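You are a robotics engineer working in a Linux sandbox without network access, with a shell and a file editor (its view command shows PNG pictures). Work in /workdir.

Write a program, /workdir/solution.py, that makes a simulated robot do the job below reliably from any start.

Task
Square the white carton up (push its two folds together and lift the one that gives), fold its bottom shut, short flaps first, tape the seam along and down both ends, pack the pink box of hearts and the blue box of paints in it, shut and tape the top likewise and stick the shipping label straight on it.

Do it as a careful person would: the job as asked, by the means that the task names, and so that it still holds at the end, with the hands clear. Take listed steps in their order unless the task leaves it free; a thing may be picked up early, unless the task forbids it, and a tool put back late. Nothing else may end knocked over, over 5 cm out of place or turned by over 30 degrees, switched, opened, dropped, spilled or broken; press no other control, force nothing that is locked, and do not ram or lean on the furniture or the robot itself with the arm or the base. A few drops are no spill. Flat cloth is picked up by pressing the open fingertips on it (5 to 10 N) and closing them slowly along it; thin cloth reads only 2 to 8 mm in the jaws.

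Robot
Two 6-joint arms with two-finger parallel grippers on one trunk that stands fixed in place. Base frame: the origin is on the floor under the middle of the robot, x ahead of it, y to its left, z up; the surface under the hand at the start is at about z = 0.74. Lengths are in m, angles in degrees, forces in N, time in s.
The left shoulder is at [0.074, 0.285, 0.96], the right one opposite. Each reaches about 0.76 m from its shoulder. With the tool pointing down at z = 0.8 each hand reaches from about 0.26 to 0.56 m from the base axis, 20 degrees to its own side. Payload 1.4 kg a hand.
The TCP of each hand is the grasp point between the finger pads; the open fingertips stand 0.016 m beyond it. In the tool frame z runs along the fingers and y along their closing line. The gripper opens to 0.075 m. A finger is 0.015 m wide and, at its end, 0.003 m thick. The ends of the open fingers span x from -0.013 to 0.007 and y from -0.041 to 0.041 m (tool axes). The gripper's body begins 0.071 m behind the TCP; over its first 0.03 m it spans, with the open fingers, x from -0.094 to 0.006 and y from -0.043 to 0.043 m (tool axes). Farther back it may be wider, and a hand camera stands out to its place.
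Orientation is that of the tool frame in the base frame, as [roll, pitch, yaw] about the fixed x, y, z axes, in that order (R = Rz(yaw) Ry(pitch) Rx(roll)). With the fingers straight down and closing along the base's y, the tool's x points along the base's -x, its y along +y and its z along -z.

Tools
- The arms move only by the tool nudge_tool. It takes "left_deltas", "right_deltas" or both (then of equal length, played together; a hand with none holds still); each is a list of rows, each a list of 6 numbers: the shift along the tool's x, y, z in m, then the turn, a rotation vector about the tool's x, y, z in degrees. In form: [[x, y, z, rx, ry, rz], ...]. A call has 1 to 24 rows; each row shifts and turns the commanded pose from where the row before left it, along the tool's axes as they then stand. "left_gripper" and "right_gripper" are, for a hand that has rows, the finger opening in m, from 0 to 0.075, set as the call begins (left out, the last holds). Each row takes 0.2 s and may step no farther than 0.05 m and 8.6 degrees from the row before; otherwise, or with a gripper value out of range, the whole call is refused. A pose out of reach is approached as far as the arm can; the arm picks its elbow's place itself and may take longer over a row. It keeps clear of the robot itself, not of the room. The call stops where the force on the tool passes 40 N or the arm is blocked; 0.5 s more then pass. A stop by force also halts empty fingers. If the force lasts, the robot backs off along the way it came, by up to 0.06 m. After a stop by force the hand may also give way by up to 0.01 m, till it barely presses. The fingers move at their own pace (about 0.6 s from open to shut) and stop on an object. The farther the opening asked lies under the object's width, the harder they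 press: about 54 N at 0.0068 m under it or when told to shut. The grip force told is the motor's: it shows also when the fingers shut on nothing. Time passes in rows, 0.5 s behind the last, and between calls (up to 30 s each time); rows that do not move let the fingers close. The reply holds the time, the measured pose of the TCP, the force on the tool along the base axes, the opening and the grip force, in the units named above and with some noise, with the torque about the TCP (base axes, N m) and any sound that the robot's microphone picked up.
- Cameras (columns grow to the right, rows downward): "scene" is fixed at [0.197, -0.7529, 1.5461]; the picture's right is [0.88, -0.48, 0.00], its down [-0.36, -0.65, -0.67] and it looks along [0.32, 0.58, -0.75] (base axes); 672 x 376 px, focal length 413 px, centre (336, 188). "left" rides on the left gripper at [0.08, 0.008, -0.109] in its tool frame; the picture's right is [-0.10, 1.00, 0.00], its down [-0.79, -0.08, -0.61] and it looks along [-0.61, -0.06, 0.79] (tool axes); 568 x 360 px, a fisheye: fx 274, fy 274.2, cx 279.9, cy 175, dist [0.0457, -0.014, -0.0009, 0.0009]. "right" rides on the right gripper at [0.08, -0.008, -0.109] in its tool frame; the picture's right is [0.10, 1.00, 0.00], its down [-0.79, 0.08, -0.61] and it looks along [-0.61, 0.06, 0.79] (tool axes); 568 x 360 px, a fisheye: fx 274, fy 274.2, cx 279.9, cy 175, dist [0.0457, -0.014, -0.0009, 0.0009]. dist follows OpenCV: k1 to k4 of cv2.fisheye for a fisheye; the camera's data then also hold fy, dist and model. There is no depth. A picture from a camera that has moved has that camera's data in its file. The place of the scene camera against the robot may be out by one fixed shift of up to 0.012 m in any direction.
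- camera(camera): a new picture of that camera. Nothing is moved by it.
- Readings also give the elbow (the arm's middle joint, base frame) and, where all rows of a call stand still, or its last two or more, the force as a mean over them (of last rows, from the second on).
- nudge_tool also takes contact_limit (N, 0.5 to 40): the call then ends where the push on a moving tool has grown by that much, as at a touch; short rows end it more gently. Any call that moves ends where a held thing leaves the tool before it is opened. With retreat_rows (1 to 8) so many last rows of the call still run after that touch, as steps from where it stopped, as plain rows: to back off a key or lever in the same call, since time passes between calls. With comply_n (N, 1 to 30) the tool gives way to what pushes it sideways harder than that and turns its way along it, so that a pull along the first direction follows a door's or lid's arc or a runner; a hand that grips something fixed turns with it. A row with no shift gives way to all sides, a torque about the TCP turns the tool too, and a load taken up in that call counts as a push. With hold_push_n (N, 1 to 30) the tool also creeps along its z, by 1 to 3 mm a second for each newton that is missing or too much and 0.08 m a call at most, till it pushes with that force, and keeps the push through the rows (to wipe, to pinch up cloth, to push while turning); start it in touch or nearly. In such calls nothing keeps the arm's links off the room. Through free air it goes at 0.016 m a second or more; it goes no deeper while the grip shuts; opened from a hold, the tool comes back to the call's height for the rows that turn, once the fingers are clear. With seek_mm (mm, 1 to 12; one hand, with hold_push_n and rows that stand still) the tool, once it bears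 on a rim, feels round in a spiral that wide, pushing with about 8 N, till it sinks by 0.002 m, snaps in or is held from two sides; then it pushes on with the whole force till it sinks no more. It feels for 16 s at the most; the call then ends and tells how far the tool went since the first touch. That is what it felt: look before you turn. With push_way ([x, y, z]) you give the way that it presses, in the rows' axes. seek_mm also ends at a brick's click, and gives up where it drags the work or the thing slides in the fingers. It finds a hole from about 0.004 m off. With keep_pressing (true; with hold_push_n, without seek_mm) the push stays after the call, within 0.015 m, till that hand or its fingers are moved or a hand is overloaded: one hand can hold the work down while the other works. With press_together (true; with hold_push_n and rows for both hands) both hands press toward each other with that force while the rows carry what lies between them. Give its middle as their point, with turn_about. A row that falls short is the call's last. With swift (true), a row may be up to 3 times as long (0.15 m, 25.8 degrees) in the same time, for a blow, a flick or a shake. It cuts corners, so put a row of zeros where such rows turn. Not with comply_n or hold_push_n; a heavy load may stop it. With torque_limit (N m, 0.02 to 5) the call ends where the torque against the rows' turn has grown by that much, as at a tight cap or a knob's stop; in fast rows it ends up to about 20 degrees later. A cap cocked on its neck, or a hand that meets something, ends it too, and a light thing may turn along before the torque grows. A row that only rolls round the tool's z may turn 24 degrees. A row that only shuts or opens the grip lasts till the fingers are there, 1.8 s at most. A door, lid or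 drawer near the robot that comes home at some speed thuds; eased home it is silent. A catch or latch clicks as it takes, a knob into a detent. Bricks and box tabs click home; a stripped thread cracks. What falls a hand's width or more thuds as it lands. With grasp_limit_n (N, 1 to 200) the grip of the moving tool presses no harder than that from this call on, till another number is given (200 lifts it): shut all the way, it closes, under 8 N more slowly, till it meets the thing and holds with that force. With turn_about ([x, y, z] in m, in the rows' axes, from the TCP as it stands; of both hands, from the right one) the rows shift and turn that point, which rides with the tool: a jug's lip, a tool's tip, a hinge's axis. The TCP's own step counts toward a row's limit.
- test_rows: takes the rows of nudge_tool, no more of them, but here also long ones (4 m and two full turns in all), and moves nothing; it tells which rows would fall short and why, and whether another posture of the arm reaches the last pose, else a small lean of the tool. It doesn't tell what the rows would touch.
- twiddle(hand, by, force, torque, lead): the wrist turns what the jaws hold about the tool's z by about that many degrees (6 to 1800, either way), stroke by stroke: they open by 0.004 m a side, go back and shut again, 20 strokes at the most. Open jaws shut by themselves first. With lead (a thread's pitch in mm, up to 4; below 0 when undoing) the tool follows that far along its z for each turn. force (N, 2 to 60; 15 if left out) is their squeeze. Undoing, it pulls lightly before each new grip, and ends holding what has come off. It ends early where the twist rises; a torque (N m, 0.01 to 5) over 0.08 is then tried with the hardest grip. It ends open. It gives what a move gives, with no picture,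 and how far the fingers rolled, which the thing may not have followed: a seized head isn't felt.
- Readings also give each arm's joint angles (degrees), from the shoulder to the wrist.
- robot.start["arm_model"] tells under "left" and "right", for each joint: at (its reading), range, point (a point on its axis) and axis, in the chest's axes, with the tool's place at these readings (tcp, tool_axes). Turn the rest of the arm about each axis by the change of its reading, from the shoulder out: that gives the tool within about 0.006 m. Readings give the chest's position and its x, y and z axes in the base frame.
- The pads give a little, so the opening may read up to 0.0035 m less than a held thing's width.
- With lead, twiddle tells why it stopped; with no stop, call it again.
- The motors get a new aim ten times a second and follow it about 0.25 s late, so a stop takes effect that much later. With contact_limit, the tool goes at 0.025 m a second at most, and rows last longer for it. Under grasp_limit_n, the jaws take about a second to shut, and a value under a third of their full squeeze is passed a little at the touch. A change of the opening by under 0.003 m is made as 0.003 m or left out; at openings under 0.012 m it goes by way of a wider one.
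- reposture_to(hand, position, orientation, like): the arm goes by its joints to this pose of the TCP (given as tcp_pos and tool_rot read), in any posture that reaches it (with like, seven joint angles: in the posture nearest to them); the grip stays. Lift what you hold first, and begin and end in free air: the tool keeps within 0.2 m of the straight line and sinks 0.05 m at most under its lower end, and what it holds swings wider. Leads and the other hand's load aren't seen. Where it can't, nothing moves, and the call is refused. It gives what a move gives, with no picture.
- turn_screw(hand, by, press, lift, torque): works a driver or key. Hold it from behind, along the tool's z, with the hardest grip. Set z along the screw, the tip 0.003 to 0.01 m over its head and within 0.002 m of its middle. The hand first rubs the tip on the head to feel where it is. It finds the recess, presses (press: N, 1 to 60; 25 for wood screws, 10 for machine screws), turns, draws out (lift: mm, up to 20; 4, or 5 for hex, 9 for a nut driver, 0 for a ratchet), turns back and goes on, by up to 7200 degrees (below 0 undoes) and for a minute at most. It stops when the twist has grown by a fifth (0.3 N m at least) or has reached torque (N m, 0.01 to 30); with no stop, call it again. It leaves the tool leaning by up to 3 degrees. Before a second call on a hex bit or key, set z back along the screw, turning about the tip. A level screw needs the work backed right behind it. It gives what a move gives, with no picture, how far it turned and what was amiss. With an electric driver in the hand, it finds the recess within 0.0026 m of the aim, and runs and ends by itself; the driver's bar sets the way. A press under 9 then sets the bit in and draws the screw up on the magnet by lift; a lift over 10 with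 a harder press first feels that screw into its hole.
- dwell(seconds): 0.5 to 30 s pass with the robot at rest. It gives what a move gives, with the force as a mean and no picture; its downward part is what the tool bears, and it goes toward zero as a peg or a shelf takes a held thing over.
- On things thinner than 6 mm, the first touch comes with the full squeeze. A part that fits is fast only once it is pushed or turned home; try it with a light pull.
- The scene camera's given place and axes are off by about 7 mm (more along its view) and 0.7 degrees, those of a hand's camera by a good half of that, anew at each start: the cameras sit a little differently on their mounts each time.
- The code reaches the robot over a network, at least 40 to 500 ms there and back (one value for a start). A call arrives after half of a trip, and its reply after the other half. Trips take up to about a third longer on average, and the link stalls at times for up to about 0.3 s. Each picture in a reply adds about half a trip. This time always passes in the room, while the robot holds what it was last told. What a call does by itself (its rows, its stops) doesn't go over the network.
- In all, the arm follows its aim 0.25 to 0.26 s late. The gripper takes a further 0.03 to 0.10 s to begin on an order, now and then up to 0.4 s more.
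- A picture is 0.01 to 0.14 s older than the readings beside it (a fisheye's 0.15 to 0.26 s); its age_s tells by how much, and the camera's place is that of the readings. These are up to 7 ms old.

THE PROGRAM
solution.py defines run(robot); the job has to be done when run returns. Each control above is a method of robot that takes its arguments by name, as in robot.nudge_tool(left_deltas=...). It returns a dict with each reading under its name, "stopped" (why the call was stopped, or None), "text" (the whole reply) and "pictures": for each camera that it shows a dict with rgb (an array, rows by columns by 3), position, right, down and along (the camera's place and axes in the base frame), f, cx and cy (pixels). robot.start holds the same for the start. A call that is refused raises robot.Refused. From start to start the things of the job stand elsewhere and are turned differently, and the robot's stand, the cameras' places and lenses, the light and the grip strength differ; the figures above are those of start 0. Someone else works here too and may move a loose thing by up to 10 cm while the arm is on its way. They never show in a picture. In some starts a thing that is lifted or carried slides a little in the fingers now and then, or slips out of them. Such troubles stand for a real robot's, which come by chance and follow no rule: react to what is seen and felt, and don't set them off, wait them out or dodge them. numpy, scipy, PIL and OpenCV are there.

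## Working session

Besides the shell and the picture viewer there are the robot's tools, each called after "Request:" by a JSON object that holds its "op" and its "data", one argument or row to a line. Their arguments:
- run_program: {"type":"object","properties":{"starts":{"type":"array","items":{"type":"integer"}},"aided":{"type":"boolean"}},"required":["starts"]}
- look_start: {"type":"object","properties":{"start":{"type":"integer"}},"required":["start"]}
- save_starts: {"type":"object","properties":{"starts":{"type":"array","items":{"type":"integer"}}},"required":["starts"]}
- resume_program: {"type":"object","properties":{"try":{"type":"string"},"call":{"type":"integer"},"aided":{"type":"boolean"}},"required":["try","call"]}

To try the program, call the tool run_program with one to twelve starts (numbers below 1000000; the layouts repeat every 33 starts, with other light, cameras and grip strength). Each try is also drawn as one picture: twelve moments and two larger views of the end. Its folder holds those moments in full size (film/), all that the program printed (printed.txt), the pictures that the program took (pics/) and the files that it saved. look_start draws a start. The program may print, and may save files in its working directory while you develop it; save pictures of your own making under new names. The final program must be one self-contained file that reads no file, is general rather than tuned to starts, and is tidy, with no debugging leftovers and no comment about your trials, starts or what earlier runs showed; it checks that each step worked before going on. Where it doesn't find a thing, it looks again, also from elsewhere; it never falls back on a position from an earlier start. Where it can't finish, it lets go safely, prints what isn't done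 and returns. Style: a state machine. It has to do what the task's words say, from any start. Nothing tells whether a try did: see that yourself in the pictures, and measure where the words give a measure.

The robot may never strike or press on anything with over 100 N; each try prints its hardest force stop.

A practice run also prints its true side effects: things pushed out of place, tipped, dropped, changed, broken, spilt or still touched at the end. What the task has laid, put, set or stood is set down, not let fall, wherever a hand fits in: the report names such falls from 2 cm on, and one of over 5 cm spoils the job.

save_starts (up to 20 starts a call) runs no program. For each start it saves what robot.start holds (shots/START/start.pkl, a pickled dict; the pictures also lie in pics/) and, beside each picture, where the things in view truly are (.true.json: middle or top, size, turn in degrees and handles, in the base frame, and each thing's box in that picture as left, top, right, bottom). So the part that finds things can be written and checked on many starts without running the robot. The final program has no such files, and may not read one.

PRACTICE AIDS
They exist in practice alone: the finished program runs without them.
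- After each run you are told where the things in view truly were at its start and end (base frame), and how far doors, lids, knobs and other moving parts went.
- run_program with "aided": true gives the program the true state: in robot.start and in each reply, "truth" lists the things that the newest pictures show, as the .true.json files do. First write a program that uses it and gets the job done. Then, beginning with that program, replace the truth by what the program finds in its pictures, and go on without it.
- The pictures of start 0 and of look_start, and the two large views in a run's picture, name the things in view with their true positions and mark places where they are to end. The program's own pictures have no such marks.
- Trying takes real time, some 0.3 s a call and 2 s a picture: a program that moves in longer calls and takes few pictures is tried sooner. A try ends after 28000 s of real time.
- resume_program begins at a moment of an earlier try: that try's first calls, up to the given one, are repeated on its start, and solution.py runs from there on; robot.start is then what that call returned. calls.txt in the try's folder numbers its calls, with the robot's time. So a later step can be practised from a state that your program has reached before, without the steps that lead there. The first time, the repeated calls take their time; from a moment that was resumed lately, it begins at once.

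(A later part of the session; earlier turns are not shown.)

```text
truly, at the start (base frame, m): pink box of hearts middle [0.408, 0.064, 0.76], turned 106.0 degrees; white carton inside top [0.494, -0.108, 0.813], turned -116.0 degrees; blue box of paints middle [0.413, 0.247, 0.757], turned -79.0 degrees; shipping label middle [0.559, 0.266, 0.815], turned -117.0 degrees; white carton back bottom flap middle [0.394, -0.215, 0.751], turned to 0.0 degrees (shut 90.0, open 0.0); white carton right bottom flap middle [0.384, -0.243, 0.744], turned to -0.0 degrees (shut 90.0, open 0.0); white carton front bottom flap middle [0.456, -0.089, 0.742], turned to 0.0 degrees (shut 90.0, open 0.0); white carton left bottom flap middle [0.473, -0.064, 0.748], turned to 0.0 degrees (shut 90.0, open 0.0); white carton back wall middle [0.472, -0.253, 0.751], turned to 178.0 degrees (shut 90.0, open 0.0); white carton right wall middle [0.458, -0.28, 0.744], turned to 2.0 degrees (shut 90.0, open 0.0); white carton left wall middle [0.547, -0.1, 0.748], turned to 2.0 degrees (shut 90.0, open 0.0); label feeder middle [0.589, 0.251, 0.777], turned -117.0 degrees; white carton back top flap middle [0.549, -0.291, 0.751], turned to 0.0 degrees (shut 90.0, open 0.0); white carton front top flap middle [0.611, -0.166, 0.742], turned to 0.0 degrees (shut 90.0, open 0.0); white carton left top flap middle [0.621, -0.137, 0.748], turned to 0.0 degrees (shut 90.0, open 0.0)
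truly, at the end (base frame, m): shipping label middle [0.42, -0.085, 0.845], turned -178.0 degrees; white carton right top flap middle [0.454, -0.15, 0.839], turned to 89.7 degrees (shut 90.0, open 0.0); white carton right wall middle [0.455, -0.186, 0.792], turned to 89.8 degrees (shut 90.0, open 0.0); white carton back top flap middle [0.415, -0.086, 0.843], turned to 90.0 degrees (shut 90.0, open 0.0); label feeder middle [0.587, 0.272, 0.777], turned -131.0 degrees; white carton back wall middle [0.379, -0.087, 0.792], turned to 90.2 degrees (shut 90.0, open 0.0); white carton front top flap middle [0.487, -0.082, 0.843], turned to 90.0 degrees (shut 90.0, open 0.0); red tape gun middle [0.582, -0.483, 0.769], turned -15.0 degrees; white carton left top flap middle [0.448, -0.018, 0.839], turned to 89.7 degrees (shut 90.0, open 0.0); white carton left wall middle [0.447, 0.018, 0.792], turned to 89.8 degrees (shut 90.0, open 0.0)
truly, parts that move: white carton back bottom flap turns from 90 (shut) to 0 (open) degrees: 0 at the start, 0 to 90.3 on the way, 90 at the end; white carton right bottom flap turns from 90 (shut) to 0 (open) degrees: -0 at the start, -0.7 to 121.4 on the way, 89.7 at the end; white carton front bottom flap turns from 90 (shut) to 0 (open) degrees: 0 at the start, 0 to 90.3 on the way, 90 at the end; white carton left bottom flap turns from 90 (shut) to 0 (open) degrees: 0 at the start, 0 to 124.6 on the way, 89.7 at the end; white carton back wall turns from 90 (shut) to 0 (open) degrees: 178 at the start, 45 to 178 on the way, 90.2 at the end; white carton right wall turns from 90 (shut) to 0 (open) degrees: 2 at the start, 2 to 135.1 on the way, 89.8 at the end; white carton left wall turns from 90 (shut) to 0 (open) degrees: 2 at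 the start, 2 to 135.1 on the way, 89.8 at the end; white carton back top flap turns from 90 (shut) to 0 (open) degrees: 0 at the start, -1.6 to 90.3 on the way, 90 at the end
Tape at the bottom, on the right wall, the seam and the left wall: [0.064 0.199 0.061] m
Tape at the top, on the right wall, the seam and the left wall: [0.08  0.199 0.08 ] m
The label is turned by -1 degrees and lies 0.005 m from its goal.
put_gun_back: the gun slipped out of the hand
The job is done.

start 126: the program ran to its end; ended at 1319 s after 649 calls; force stops 0; side effects: none; picture: runs/122_start126/film.png
truly, at the start (base frame, m): white carton middle [0.36, -0.219, 0.742], turned -16.0 degrees; pink box of hearts middle [0.299, 0.035, 0.76], turned 25.0 degrees; white carton inside top [0.348, -0.262, 0.813], turned -16.0 degrees; blue box of paints middle [0.331, 0.193, 0.757], turned 0.0 degrees; shipping label middle [0.583, 0.055, 0.815], turned -103.0 degrees; white carton left wall middle [0.331, -0.211, 0.748], turned to 2.0 degrees (shut 90.0, open 0.0); white carton left bottom flap middle [0.308, -0.29, 0.748], turned to 0.0 degrees (shut 90.0, open 0.0); white carton front bottom flap middle [0.336, -0.302, 0.742], turned to 0.0 degrees (shut 90.0, open 0.0); white carton left top flap middle [0.354, -0.132, 0.748], turned to 0.0 degrees (shut 90.0, open 0.0); white carton front top flap middle [0.384, -0.136, 0.742], turned to 0.0 degrees (shut 90.0, open 0.0); white carton back wall middle [0.495, -0.258, 0.751], turned to 178.0 degrees (shut 90.0, open 0.0); white carton back bottom flap middle [0.471, -0.341, 0.751], turned to 0.0 degrees (shut 90.0, open 0.0); white carton back top flap middle [0.518, -0.175, 0.751], turned to 0.0 degrees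 (shut 90.0, open 0.0); red tape gun middle [0.407, -0.492, 0.769], turned -13.0 degrees; label feeder middle [0.615, 0.048, 0.777], turned -103.0 degrees; carton leaflet middle [0.748, -0.257, 0.873], turned -91.0 degrees
truly, at the end (base frame, m): white carton middle [0.507, -0.086, 0.792], turned -89.0 degrees; shipping label middle [0.408, -0.088, 0.845], turned -179.0 degrees; white carton right top flap middle [0.437, -0.154, 0.839], turned to 89.8 degrees (shut 90.0, open 0.0); white carton right wall middle [0.437, -0.19, 0.792], turned to 89.9 degrees (shut 90.0, open 0.0); red tape gun middle [0.409, -0.496, 0.769], turned -13.0 degrees; white carton back top flap middle [0.399, -0.089, 0.843], turned to 90.1 degrees (shut 90.0, open 0.0); white carton front top flap middle [0.471, -0.087, 0.843], turned to 90.1 degrees (shut 90.0, open 0.0); white carton back wall middle [0.363, -0.09, 0.792], turned to 90.1 degrees (shut 90.0, open 0.0); white carton left top flap middle [0.433, -0.022, 0.839], turned to 89.8 degrees (shut 90.0, open 0.0); white carton left wall middle [0.432, 0.014, 0.792], turned to 89.9 degrees (shut 90.0, open 0.0); carton leaflet middle [0.748, -0.257, 0.873], turned -91.0 degrees; label feeder middle [0.615, 0.048, 0.777], turned -103.0 degrees
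truly, parts that move: white carton left wall turns from 90 (shut) to 0 (open) degrees: 2 at the start, 2 to 135.1 on the way, 89.9 at the end; white carton left bottom flap turns from 90 (shut) to 0 (open) degrees: 0 at the start, 0 to 120.9 on the way, 89.7 at the end; white carton front bottom flap turns from 90 (shut) to 0 (open) degrees: 0 at the start, -1.4 to 90.3 on the way, 90 at the end; white carton left top flap turns from 90 (shut) to 0 (open) degrees: 0 at the start, -1.4 to 102.8 on the way, 89.8 at the end; white carton front top flap turns from 90 (shut) to 0 (open) degrees: 0 at the start, -0.8 to 90.3 on the way, 90.1 at the end; white carton back wall turns from 90 (shut) to 0 (open) degrees: 178 at the start, 45 to 178 on the way, 90.1 at the end; white carton back bottom flap turns from 90 (shut) to 0 (open) degrees: 0 at the start, -1.5 to 90.3 on the way, 90 at the end; white carton back top flap turns from 90 (shut) to 0 (open) degrees: 0 at the start, 0 to 90.3 on the way, 90.1 at the end
clear_work_place: the pink box slipped out of the hand
Tape at the bottom, on the right wall, the seam and the left wall: [0.059 0.199 0.062] m
Tape at the top, on the right wall, the seam and the left wall: [0.08  0.199 0.08 ] m
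The label is turned by 0 degrees and lies 0.005 m from its goal.
The job is done.

start 128: the program ran to its end; ended at 1418 s after 712 calls; force stops 0; side effects: none; picture: runs/122_start128/film.png
truly, at the start (base frame, m): white carton middle [0.472, -0.16, 0.742], turned -83.0 degrees; pink box of hearts middle [0.403, 0.091, 0.76], turned -93.0 degrees; white carton inside top [0.428, -0.166, 0.813], turned -83.0 degrees; blue box of paints middle [0.451, 0.206, 0.757], turned -84.0 degrees; shipping label middle [0.652, 0.104, 0.815], turned -94.0 degrees; white carton left bottom flap middle [0.386, -0.141, 0.748], turned to 0.0 degrees (shut 90.0, open 0.0); white carton front bottom flap middle [0.386, -0.171, 0.742], turned to 0.0 degrees (shut 90.0, open 0.0); white carton back bottom flap middle [0.405, -0.31, 0.751], turned to 0.0 degrees (shut 90.0, open 0.0); white carton left wall middle [0.468, -0.13, 0.748], turned to 2.0 degrees (shut 90.0, open 0.0); white carton back wall middle [0.49, -0.299, 0.751], turned to 178.0 degrees (shut 90.0, open 0.0); white carton left top flap middle [0.55, -0.12, 0.748], turned to 0.0 degrees (shut 90.0, open 0.0); white carton front top flap middle [0.558, -0.149, 0.742], turned to 0.0 degrees (shut 90.0, open 0.0); white carton back top flap middle [0.576, -0.288, 0.751], turned to 0.0 degrees (shut 90.0, open 0.0); red tape gun middle [0.489, -0.467, 0.769], turned 12.0 degrees
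truly, at the end (base frame, m): white carton middle [0.525, -0.076, 0.792], turned -86.0 degrees; shipping label middle [0.417, -0.085, 0.845], turned -176.0 degrees; white carton right top flap middle [0.459, -0.147, 0.839], turned to 89.8 degrees (shut 90.0, open 0.0); white carton right wall middle [0.461, -0.183, 0.792], turned to 89.9 degrees (shut 90.0, open 0.0); red tape gun middle [0.489, -0.468, 0.769], turned 13.0 degrees; white carton back top flap middle [0.417, -0.084, 0.843], turned to 90.1 degrees (shut 90.0, open 0.0); white carton back wall middle [0.382, -0.087, 0.792], turned to 90.1 degrees (shut 90.0, open 0.0); white carton front top flap middle [0.49, -0.078, 0.843], turned to 90.1 degrees (shut 90.0, open 0.0); white carton left top flap middle [0.448, -0.015, 0.839], turned to 89.8 degrees (shut 90.0, open 0.0); white carton left wall middle [0.445, 0.02, 0.792], turned to 89.9 degrees (shut 90.0, open 0.0)
truly, parts that move: white carton left bottom flap turns from 90 (shut) to 0 (open) degrees: 0 at the start, 0 to 124 on the way, 89.7 at the end; white carton front bottom flap turns from 90 (shut) to 0 (open) degrees: 0 at the start, -0.1 to 90.3 on the way, 90 at the end; white carton back bottom flap turns from 90 (shut) to 0 (open) degrees: 0 at the start, -0.7 to 90.3 on the way, 90 at the end; white carton left wall turns from 90 (shut) to 0 (open) degrees: 2 at the start, 2 to 135 on the way, 89.9 at the end; white carton back wall turns from 90 (shut) to 0 (open) degrees: 178 at the start, 45 to 178 on the way, 90.1 at the end; white carton left top flap turns from 90 (shut) to 0 (open) degrees: 0 at the start, -0.3 to 102.8 on the way, 89.8 at the end; white carton front top flap turns from 90 (shut) to 0 (open) degrees: 0 at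 the start, -1 to 90.3 on the way, 90.1 at the end; white carton back top flap turns from 90 (shut) to 0 (open) degrees: 0 at the start, -0.2 to 90.3 on the way, 90.1 at the end
tape: the gun slipped out of the hand
Tape at the bottom, on the right wall, the seam and the left wall: [0.059 0.199 0.062] m
Tape at the top, on the right wall, the seam and the left wall: [0.08  0.199 0.08 ] m
The label is turned by -1 degrees and lies 0.008 m from its goal.
The job is done.

start 129: the program ran to its end; ended at 1353 s after 657 calls; force stops 0; side effects: none; picture: runs/122_start129/film.png
truly, at the start (base frame, m): white carton middle [0.463, -0.136, 0.742], turned -62.0 degrees; pink box of hearts middle [0.379, 0.114, 0.76], turned -175.0 degrees; white carton inside top [0.424, -0.157, 0.813], turned -62.0 degrees; blue box of paints middle [0.398, 0.296, 0.757], turned -29.0 degrees; shipping label middle [0.583, 0.171, 0.815], turned -66.0 degrees; white carton left bottom flap middle [0.376, -0.148, 0.748], turned to 0.0 degrees (shut 90.0, open 0.0); white carton front bottom flap middle [0.387, -0.177, 0.742], turned to 0.0 degrees (shut 90.0, open 0.0); white carton left wall middle [0.449, -0.109, 0.748], turned to 2.0 degrees (shut 90.0, open 0.0); white carton left top flap middle [0.521, -0.07, 0.748], turned to 0.0 degrees (shut 90.0, open 0.0); white carton back bottom flap middle [0.454, -0.3, 0.751], turned to 0.0 degrees (shut 90.0, open 0.0); white carton front top flap middle [0.539, -0.094, 0.742], turned to 0.0 degrees (shut 90.0, open 0.0); white carton back wall middle [0.53, -0.258, 0.751], turned to 178.0 degrees (shut 90.0, open 0.0); white carton back top flap middle [0.606, -0.217, 0.751], turned to 0.0 degrees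 (shut 90.0, open 0.0); label feeder middle [0.613, 0.184, 0.777], turned -66.0 degrees; red tape gun middle [0.524, -0.46, 0.769], turned 28.0 degrees
truly, at the end (base frame, m): white carton middle [0.521, -0.08, 0.792], turned -87.0 degrees; shipping label middle [0.421, -0.085, 0.845], turned -177.0 degrees; white carton right top flap middle [0.452, -0.15, 0.839], turned to 89.8 degrees (shut 90.0, open 0.0); white carton right wall middle [0.454, -0.185, 0.792], turned to 89.8 degrees (shut 90.0, open 0.0); white carton back top flap middle [0.413, -0.085, 0.843], turned to 90.1 degrees (shut 90.0, open 0.0); red tape gun middle [0.523, -0.463, 0.769], turned 26.0 degrees; white carton back wall middle [0.378, -0.087, 0.792], turned to 90.2 degrees (shut 90.0, open 0.0); white carton front top flap middle [0.486, -0.082, 0.843], turned to 90.1 degrees (shut 90.0, open 0.0); label feeder middle [0.613, 0.184, 0.777], turned -66.0 degrees; white carton left top flap middle [0.446, -0.017, 0.839], turned to 89.8 degrees (shut 90.0, open 0.0); white carton left wall middle [0.445, 0.018, 0.792], turned to 89.8 degrees (shut 90.0, open 0.0)
truly, parts that move: white carton left bottom flap turns from 90 (shut) to 0 (open) degrees: 0 at the start, 0 to 117 on the way, 89.7 at the end; white carton front bottom flap turns from 90 (shut) to 0 (open) degrees: 0 at the start, -3.2 to 90.3 on the way, 90 at the end; white carton left wall turns from 90 (shut) to 0 (open) degrees: 2 at the start, 2 to 135.1 on the way, 89.8 at the end; white carton left top flap turns from 90 (shut) to 0 (open) degrees: 0 at the start, -0.2 to 102.8 on the way, 89.8 at the end; white carton back bottom flap turns from 90 (shut) to 0 (open) degrees: 0 at the start, -1.5 to 90.3 on the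 way, 90 at the end; white carton front top flap turns from 90 (shut) to 0 (open) degrees: 0 at the start, -1.7 to 90.3 on the way, 90.1 at the end; white carton back wall turns from 90 (shut) to 0 (open) degrees: 178 at the start, 45 to 178 on the way, 90.2 at the end; white carton back top flap turns from 90 (shut) to 0 (open) degrees: 0 at the start, 0 to 90.3 on the way, 90.1 at the end
clear_work_place: the blue box slipped out of the hand
Tape at the bottom, on the right wall, the seam and the left wall: [0.061 0.199 0.058] m
Tape at the top, on the right wall, the seam and the left wall: [0.08  0.199 0.08 ] m
The label is turned by 0 degrees and lies 0.001 m from its goal.
The job is done.

start 130: the program ran to its end; ended at 1273 s after 649 calls; force stops 0; side effects: none; picture: runs/122_start130/film.png
truly, at the start (base frame, m): pink box of hearts middle [0.348, 0.038, 0.76], turned 85.0 degrees; white carton inside top [0.408, -0.122, 0.813], turned -139.0 degrees; blue box of paints middle [0.344, 0.169, 0.757], turned -160.0 degrees; shipping label middle [0.561, 0.106, 0.815], turned -121.0 degrees; white carton back wall middle [0.333, -0.248, 0.751], turned to 178.0 degrees (shut 90.0, open 0.0); white carton back bottom flap middle [0.275, -0.183, 0.751], turned to 0.0 degrees (shut 90.0, open 0.0); white carton right bottom flap middle [0.255, -0.206, 0.744], turned to -0.0 degrees (shut 90.0, open 0.0); white carton back top flap middle [0.39, -0.312, 0.751], turned to 0.0 degrees (shut 90.0, open 0.0); white carton front bottom flap middle [0.38, -0.09, 0.742], turned to 0.0 degrees (shut 90.0, open 0.0); white carton left wall middle [0.46, -0.135, 0.748], turned to 2.0 degrees (shut 90.0, open 0.0); white carton left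 bottom flap middle [0.406, -0.073, 0.748], turned to 0.0 degrees (shut 90.0, open 0.0); white carton front top flap middle [0.495, -0.22, 0.742], turned to 0.0 degrees (shut 90.0, open 0.0); white carton left top flap middle [0.515, -0.197, 0.748], turned to 0.0 degrees (shut 90.0, open 0.0); label feeder middle [0.589, 0.089, 0.777], turned -121.0 degrees; red tape gun middle [0.406, -0.572, 0.769], turned 29.0 degrees
truly, at the end (base frame, m): white carton middle [0.513, -0.072, 0.792], turned -85.0 degrees; shipping label middle [0.41, -0.083, 0.845], turned -175.0 degrees; white carton right top flap middle [0.447, -0.144, 0.839], turned to 89.8 degrees (shut 90.0, open 0.0); white carton right wall middle [0.45, -0.18, 0.792], turned to 89.9 degrees (shut 90.0, open 0.0); white carton back top flap middle [0.406, -0.082, 0.843], turned to 90.1 degrees (shut 90.0, open 0.0); red tape gun middle [0.408, -0.573, 0.769], turned 28.0 degrees; white carton back wall middle [0.37, -0.085, 0.792], turned to 90.1 degrees (shut 90.0, open 0.0); white carton front top flap middle [0.478, -0.075, 0.843], turned to 90.1 degrees (shut 90.0, open 0.0); white carton left top flap middle [0.436, -0.012, 0.839], turned to 89.8 degrees (shut 90.0, open 0.0); white carton left wall middle [0.433, 0.023, 0.792], turned to 89.9 degrees (shut 90.0, open 0.0); label feeder middle [0.589, 0.089, 0.777], turned -121.0 degrees; carton leaflet middle [0.734, -0.4, 0.873], turned -99.0 degrees
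truly, parts that move: white carton back wall turns from 90 (shut) to 0 (open) degrees: 178 at the start, 45 to 178 on the way, 90.1 at the end; white carton back bottom flap turns from 90 (shut) to 0 (open) degrees: 0 at the start, -3.4 to 90.3 on the way, 90 at the end; white carton right bottom flap turns from 90 (shut) to 0 (open) degrees: -0 at the start, -0 to 126.6 on the way, 89.7 at the end; white carton back top flap turns from 90 (shut) to 0 (open) degrees: 0 at the start, -0.2 to 90.3 on the way, 90.1 at the end; white carton front bottom flap turns from 90 (shut) to 0 (open) degrees: 0 at the start, -1.6 to 90.3 on the way, 90 at the end; white carton left wall turns from 90 (shut) to 0 (open) degrees: 2 at the start, 2 to 135 on the way, 89.9 at the end; white carton left bottom flap turns from 90 (shut) to 0 (open) degrees: 0 at the start, 0 to 112 on the way, 89.7 at the end; white carton front top flap turns from 90 (shut) to 0 (open) degrees: 0 at the start, -0.7 to 90.3 on the way, 90.1 at the end
Tape at the bottom, on the right wall, the seam and the left wall: [0.061 0.199 0.066] m
Tape at the top, on the right wall, the seam and the left wall: [0.08  0.199 0.08 ] m
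The label is turned by -2 degrees and lies 0.002 m from its goal.
The job is done.

start 131: the program ran to its end; ended at 1189 s after 629 calls; force stops 0; side effects: none; picture: runs/122_start131/film.png
truly, at the start (base frame, m): pink box of hearts middle [0.449, -0.008, 0.76], turned 86.0 degrees; white carton inside top [0.434, -0.17, 0.813], turned -90.0 degrees; blue box of paints middle [0.47, 0.155, 0.757], turned 164.0 degrees; shipping label middle [0.637, 0.07, 0.815], turned -90.0 degrees; white carton left bottom flap middle [0.397, -0.14, 0.748], turned to 0.0 degrees (shut 90.0, open 0.0); white carton front bottom flap middle [0.393, -0.17, 0.742], turned to 0.0 degrees (shut 90.0, open 0.0); white carton back bottom flap middle [0.393, -0.31, 0.751], turned to 0.0 degrees (shut 90.0, open 0.0); white carton right bottom flap middle [0.396, -0.34, 0.744], turned to -0.0 degrees (shut 90.0, open 0.0); white carton left wall middle [0.479, -0.14, 0.748], turned to 2.0 degrees (shut 90.0, open 0.0); white carton back wall middle [0.479, -0.31, 0.751], turned to 178.0 degrees (shut 90.0, open 0.0); white carton right wall middle [0.479, -0.34, 0.744], turned to 2.0 degrees (shut 90.0, open 0.0); white carton left top flap middle [0.561, -0.14, 0.748], turned to 0.0 degrees (shut 90.0, open 0.0); white carton front top flap middle [0.565, -0.17, 0.742], turned to 0.0 degrees (shut 90.0, open 0.0); white carton back top flap middle [0.565, -0.31, 0.751], turned to 0.0 degrees (shut 90.0, open 0.0); white carton right top flap middle [0.561, -0.34, 0.744], turned to -0.0 degrees (shut 90.0, open 0.0)
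truly, at the end (base frame, m): white carton middle [0.518, -0.078, 0.792], turned -86.0 degrees; shipping label middle [0.419, -0.084, 0.845], turned -176.0 degrees; white carton right top flap middle [0.451, -0.149, 0.839], turned to 89.8 degrees (shut 90.0, open 0.0); white carton right wall middle [0.453, -0.185, 0.792], turned to 89.9 degrees (shut 90.0, open 0.0); white carton back top flap middle [0.41, -0.086, 0.843], turned to 90.1 degrees (shut 90.0, open 0.0); white carton back wall middle [0.375, -0.089, 0.792], turned to 90.1 degrees (shut 90.0, open 0.0); white carton front top flap middle [0.482, -0.081, 0.843], turned to 90.1 degrees (shut 90.0, open 0.0); red tape gun middle [0.509, -0.558, 0.769], turned 10.0 degrees; white carton left top flap middle [0.441, -0.017, 0.839], turned to 89.8 degrees (shut 90.0, open 0.0); white carton left wall middle [0.439, 0.018, 0.792], turned to 89.9 degrees (shut 90.0, open 0.0)
truly, parts that move: white carton left bottom flap turns from 90 (shut) to 0 (open) degrees: 0 at the start, 0 to 112 on the way, 89.7 at the end; white carton front bottom flap turns from 90 (shut) to 0 (open) degrees: 0 at the start, -6.7 to 90.3 on the way, 90 at the end; white carton back bottom flap turns from 90 (shut) to 0 (open) degrees: 0 at the start, -2.5 to 90.3 on the way, 90 at the end; white carton right bottom flap turns from 90 (shut) to 0 (open) degrees: -0 at the start, -0 to 124.1 on the way, 89.7 at the end; white carton left wall turns from 90 (shut) to 0 (open) degrees: 2 at the start, 2 to 135 on the way, 89.9 at the end; white carton back wall turns from 90 (shut) to 0 (open) degrees: 178 at the start, 45 to 178 on the way, 90.1 at the end; white carton right wall turns from 90 (shut) to 0 (open) degrees: 2 at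 the start, 2 to 135 on the way, 89.9 at the end; white carton left top flap turns from 90 (shut) to 0 (open) degrees: 0 at the start, -1.5 to 102.9 on the way, 89.8 at the end
Tape at the bottom, on the right wall, the seam and the left wall: [0.059 0.199 0.059] m
fold_long_flaps: a long flap has not stayed folded
Tape at the top, on the right wall, the seam and the left wall: [0.08  0.199 0.08 ] m
The label is turned by -2 degrees and lies 0.004 m from its goal.
The job is done.
```

```bash
cd /workdir; ls runs/122_start107 runs/122_start107/film; python3 -c "
from PIL import Image
im=Image.open('runs/122_start107/film.png');print(im.size)"; cat t53.py | head -40; cat pv.py
```

```text
runs/122_start107:
calls.txt
film
film.png
pics
printed.txt
solution.py

runs/122_start107/film:
00_0s.png
01_74s.png
02_165s.png
03_281s.png
04_410s.png
05_533s.png
06_699s.png
07_840s.png
08_931s.png
09_1072s.png
10_1187s.png
11_1248s.png
(1280, 1000)
"unrolled tape: right wall | seam | left wall, from the check pictures"
from ov import *
import glob
def unrolled(c,V):
    end,down=HALF_LENGTH*c.u,-0.09*Z;out=[]
    for a,b,o in ((end+down,end,c.u),(end,-end,Z),(-end,down-end,-c.u)):
        n=int(norm(b-a)*3000);g=c.rim+np.linspace(a,b,n)[None]+np.linspace(-0.045,0.045,200)[:,None,None]*c.v
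        best=[]
        for v in V:
            f=unit(v.position-g.mean((0,1)))@o
            if f>0.25: best.append((f*v.shows(g).mean()**3/norm(v.position-g.mean((0,1)))*(0.5 if v.camera=='scene' else 1),v))
        if o is Z:
            half=n//2;im=np.zeros((200,n,3),np.uint8)
            for sl in (slice(0,half),slice(half,n)):
                gg=g[:,sl];v=max(V,key=lambda v:unit(v.position-gg.mean((0,1)))[2]*v.shows(gg).mean()**3/norm(v.position-gg.mean((0,1)))*(0.7 if v.camera=='scene' else 1))
                im[:,sl]=v.sample(np.float32(v.rgb),v.project(gg))
        elif best: v=max(best,key=lambda e:e[0])[1];im=v.sample(np.float32(v.rgb),v.project(g)).astype(np.uint8)
        else: im=np.zeros((200,n,3),np.uint8)
        im=im[...,::-1].copy();im[:30,0]=im[-30:,0]=(0,0,255);out.append(im)
    return np.hstack(out)
ims=[]
for run in sys.argv[1:]:
    V=views(run);L=[l for l in open(f'runs/{run}/log.txt') if l.startswith('==')]
    for a,b in zip(L,L[1:]+[None]):
        if 'check_tape' in a:
            n0=int(a.split()[1][1:]);n1=int(b.split()[1][1:]) if b else None
            c=load(run,n1)[0].scene.carton
            im=unrolled(c,[v for v in V if n0<v.n<=(n1 or 1e9)]);cv2.putText(im,f'{run} {c.stance}',(4,14),0,0.5,(0,255,255),1);ims.append(im)
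tile(ims,1,'/workdir/v/a.png')
import sys; sys.path.insert(0,'/workdir')
from ov import *
run=sys.argv[1];N=list(map(int,sys.argv[2:]))
V=[v for v in views(run) if v.n in N]
tile([overlay(v,[],0.8 if v.camera!='scene' else 0.72) for v in V],3,'/workdir/v/a.png')
for v in V:
    t=v.truth.get('red tape gun');print(v.n,v.camera,v.position,t and (t['centre'],t['yaw'],t['tilt']))
```

View /workdir/runs/122_start125/film.png

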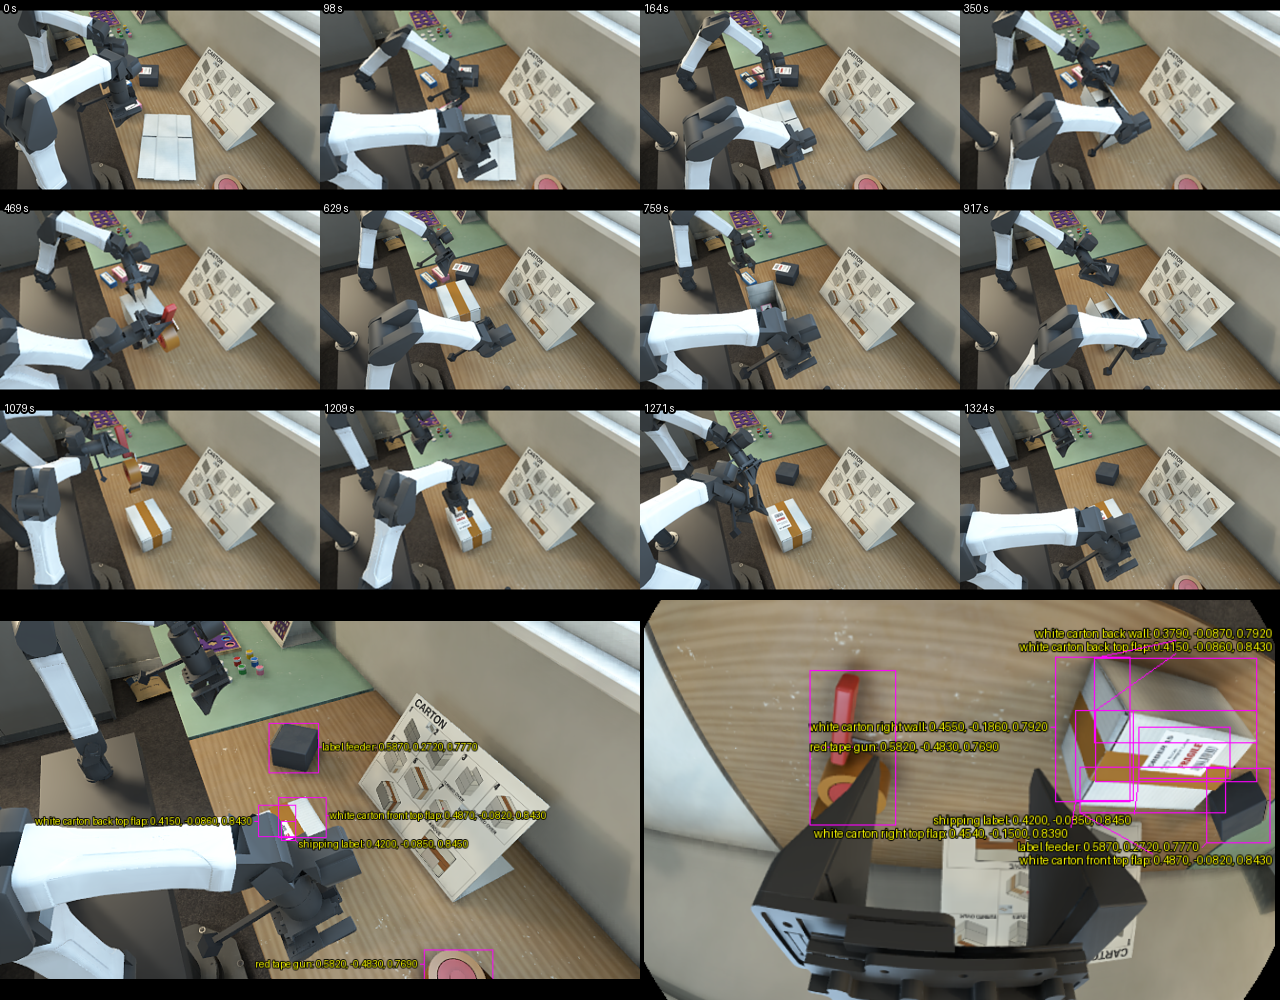

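```bash
cd /workdir; ls runs/122_start125/pics | grep -c png; head -5 runs/122_start125/calls.txt | cut -c1-200; cat > t69.py <<'E'
import sys,glob,cv2,numpy as np
run=sys.argv[1];x0,y0,x1,y1=map(int,sys.argv[2:6])
F=sorted(glob.glob(f'runs/{run}/pics/*scene.png'));ims=[]
for f in F:
    im=cv2.imread(f)[y0:y1,x0:x1];im=cv2.resize(im,None,fx=1.3,fy=1.3);cv2.putText(im,f.split('/')[-1][:3],(2,12),0,0.45,(0,255,255),1);ims.append(im)
n=8;ims+=[ims[0]*0]*(-len(ims)%n)
cv2.imwrite('v/a.png',np.vstack([np.hstack(ims[i:i+n]) for i in range(0,len(ims),n)]))
E
python3 t69.py 122_start125 240 80 370 200
cat > t70.py <<'E'
"label pictures at the end of final-style runs"
import sys,glob,cv2,numpy as np
ims=[]
for run in sys.argv[1:]:
    im=cv2.imread(f'runs/{run}/film.png')[600:,640:];im=cv2.resize(im,None,fx=0.72,fy=0.72,interpolation=cv2.INTER_AREA);cv2.putText(im,run,(2,14),0,0.5,(0,0,255),2);ims.append(im)
n=3;ims+=[ims[0]*0]*(-len(ims)%n)
cv2.imwrite('v/b.png',np.vstack([np.hstack(ims[i:i+n]) for i in range(0,len(ims),n)]))
E
cat > t71.py <<'E'
"the last scene picture and the last hand picture of final-style runs"
import sys,glob,cv2,numpy as np
ims=[]
for run in sys.argv[1:]:
    F=sorted(glob.glob(f'runs/{run}/film/*.png'))
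    # the scene picture with most tape colour among the last ones
    S=sorted(glob.glob(f'runs/{run}/pics/*scene.png'))[-4:]+F[-2:]
    def score(f):
        im=cv2.resize(cv2.imread(f),(672,376)).astype(int)[130:330,200:440];return ((im.min(2)>150)).sum()
    def red(f):
        im=cv2.resize(cv2.imread(f),(672,376)).astype(int)[130:330,200:440];return ((im[...,2]>1.5*im[...,1])&(im[...,2]>120)&(im[...,0]>0.7*im[...,1])).sum()
    f=S[-3] if 0 else max(S[:4],key=red)
    im=cv2.resize(cv2.imread(f),(672,376))[140:330,200:420];im=cv2.resize(im,None,fx=1.6,fy=1.6,interpolation=cv2.INTER_CUBIC);cv2.putText(im,run[4:],(2,14),0,0.5,(0,0,255),2);ims.append(im)
n=4;ims+=[ims[0]*0]*(-len(ims)%n)
cv2.imwrite('v/b.png',np.vstack([np.hstack(ims[i:i+n]) for i in range(0,len(ims),n)]))
E
python3 t71.py $(cd runs; ls -d 122_*)
```

```text
140
1 2.3 s nudge_tool
2 2.5 s camera
3 2.7 s camera
4 3.0 s camera
5 7.1 s nudge_tool
```

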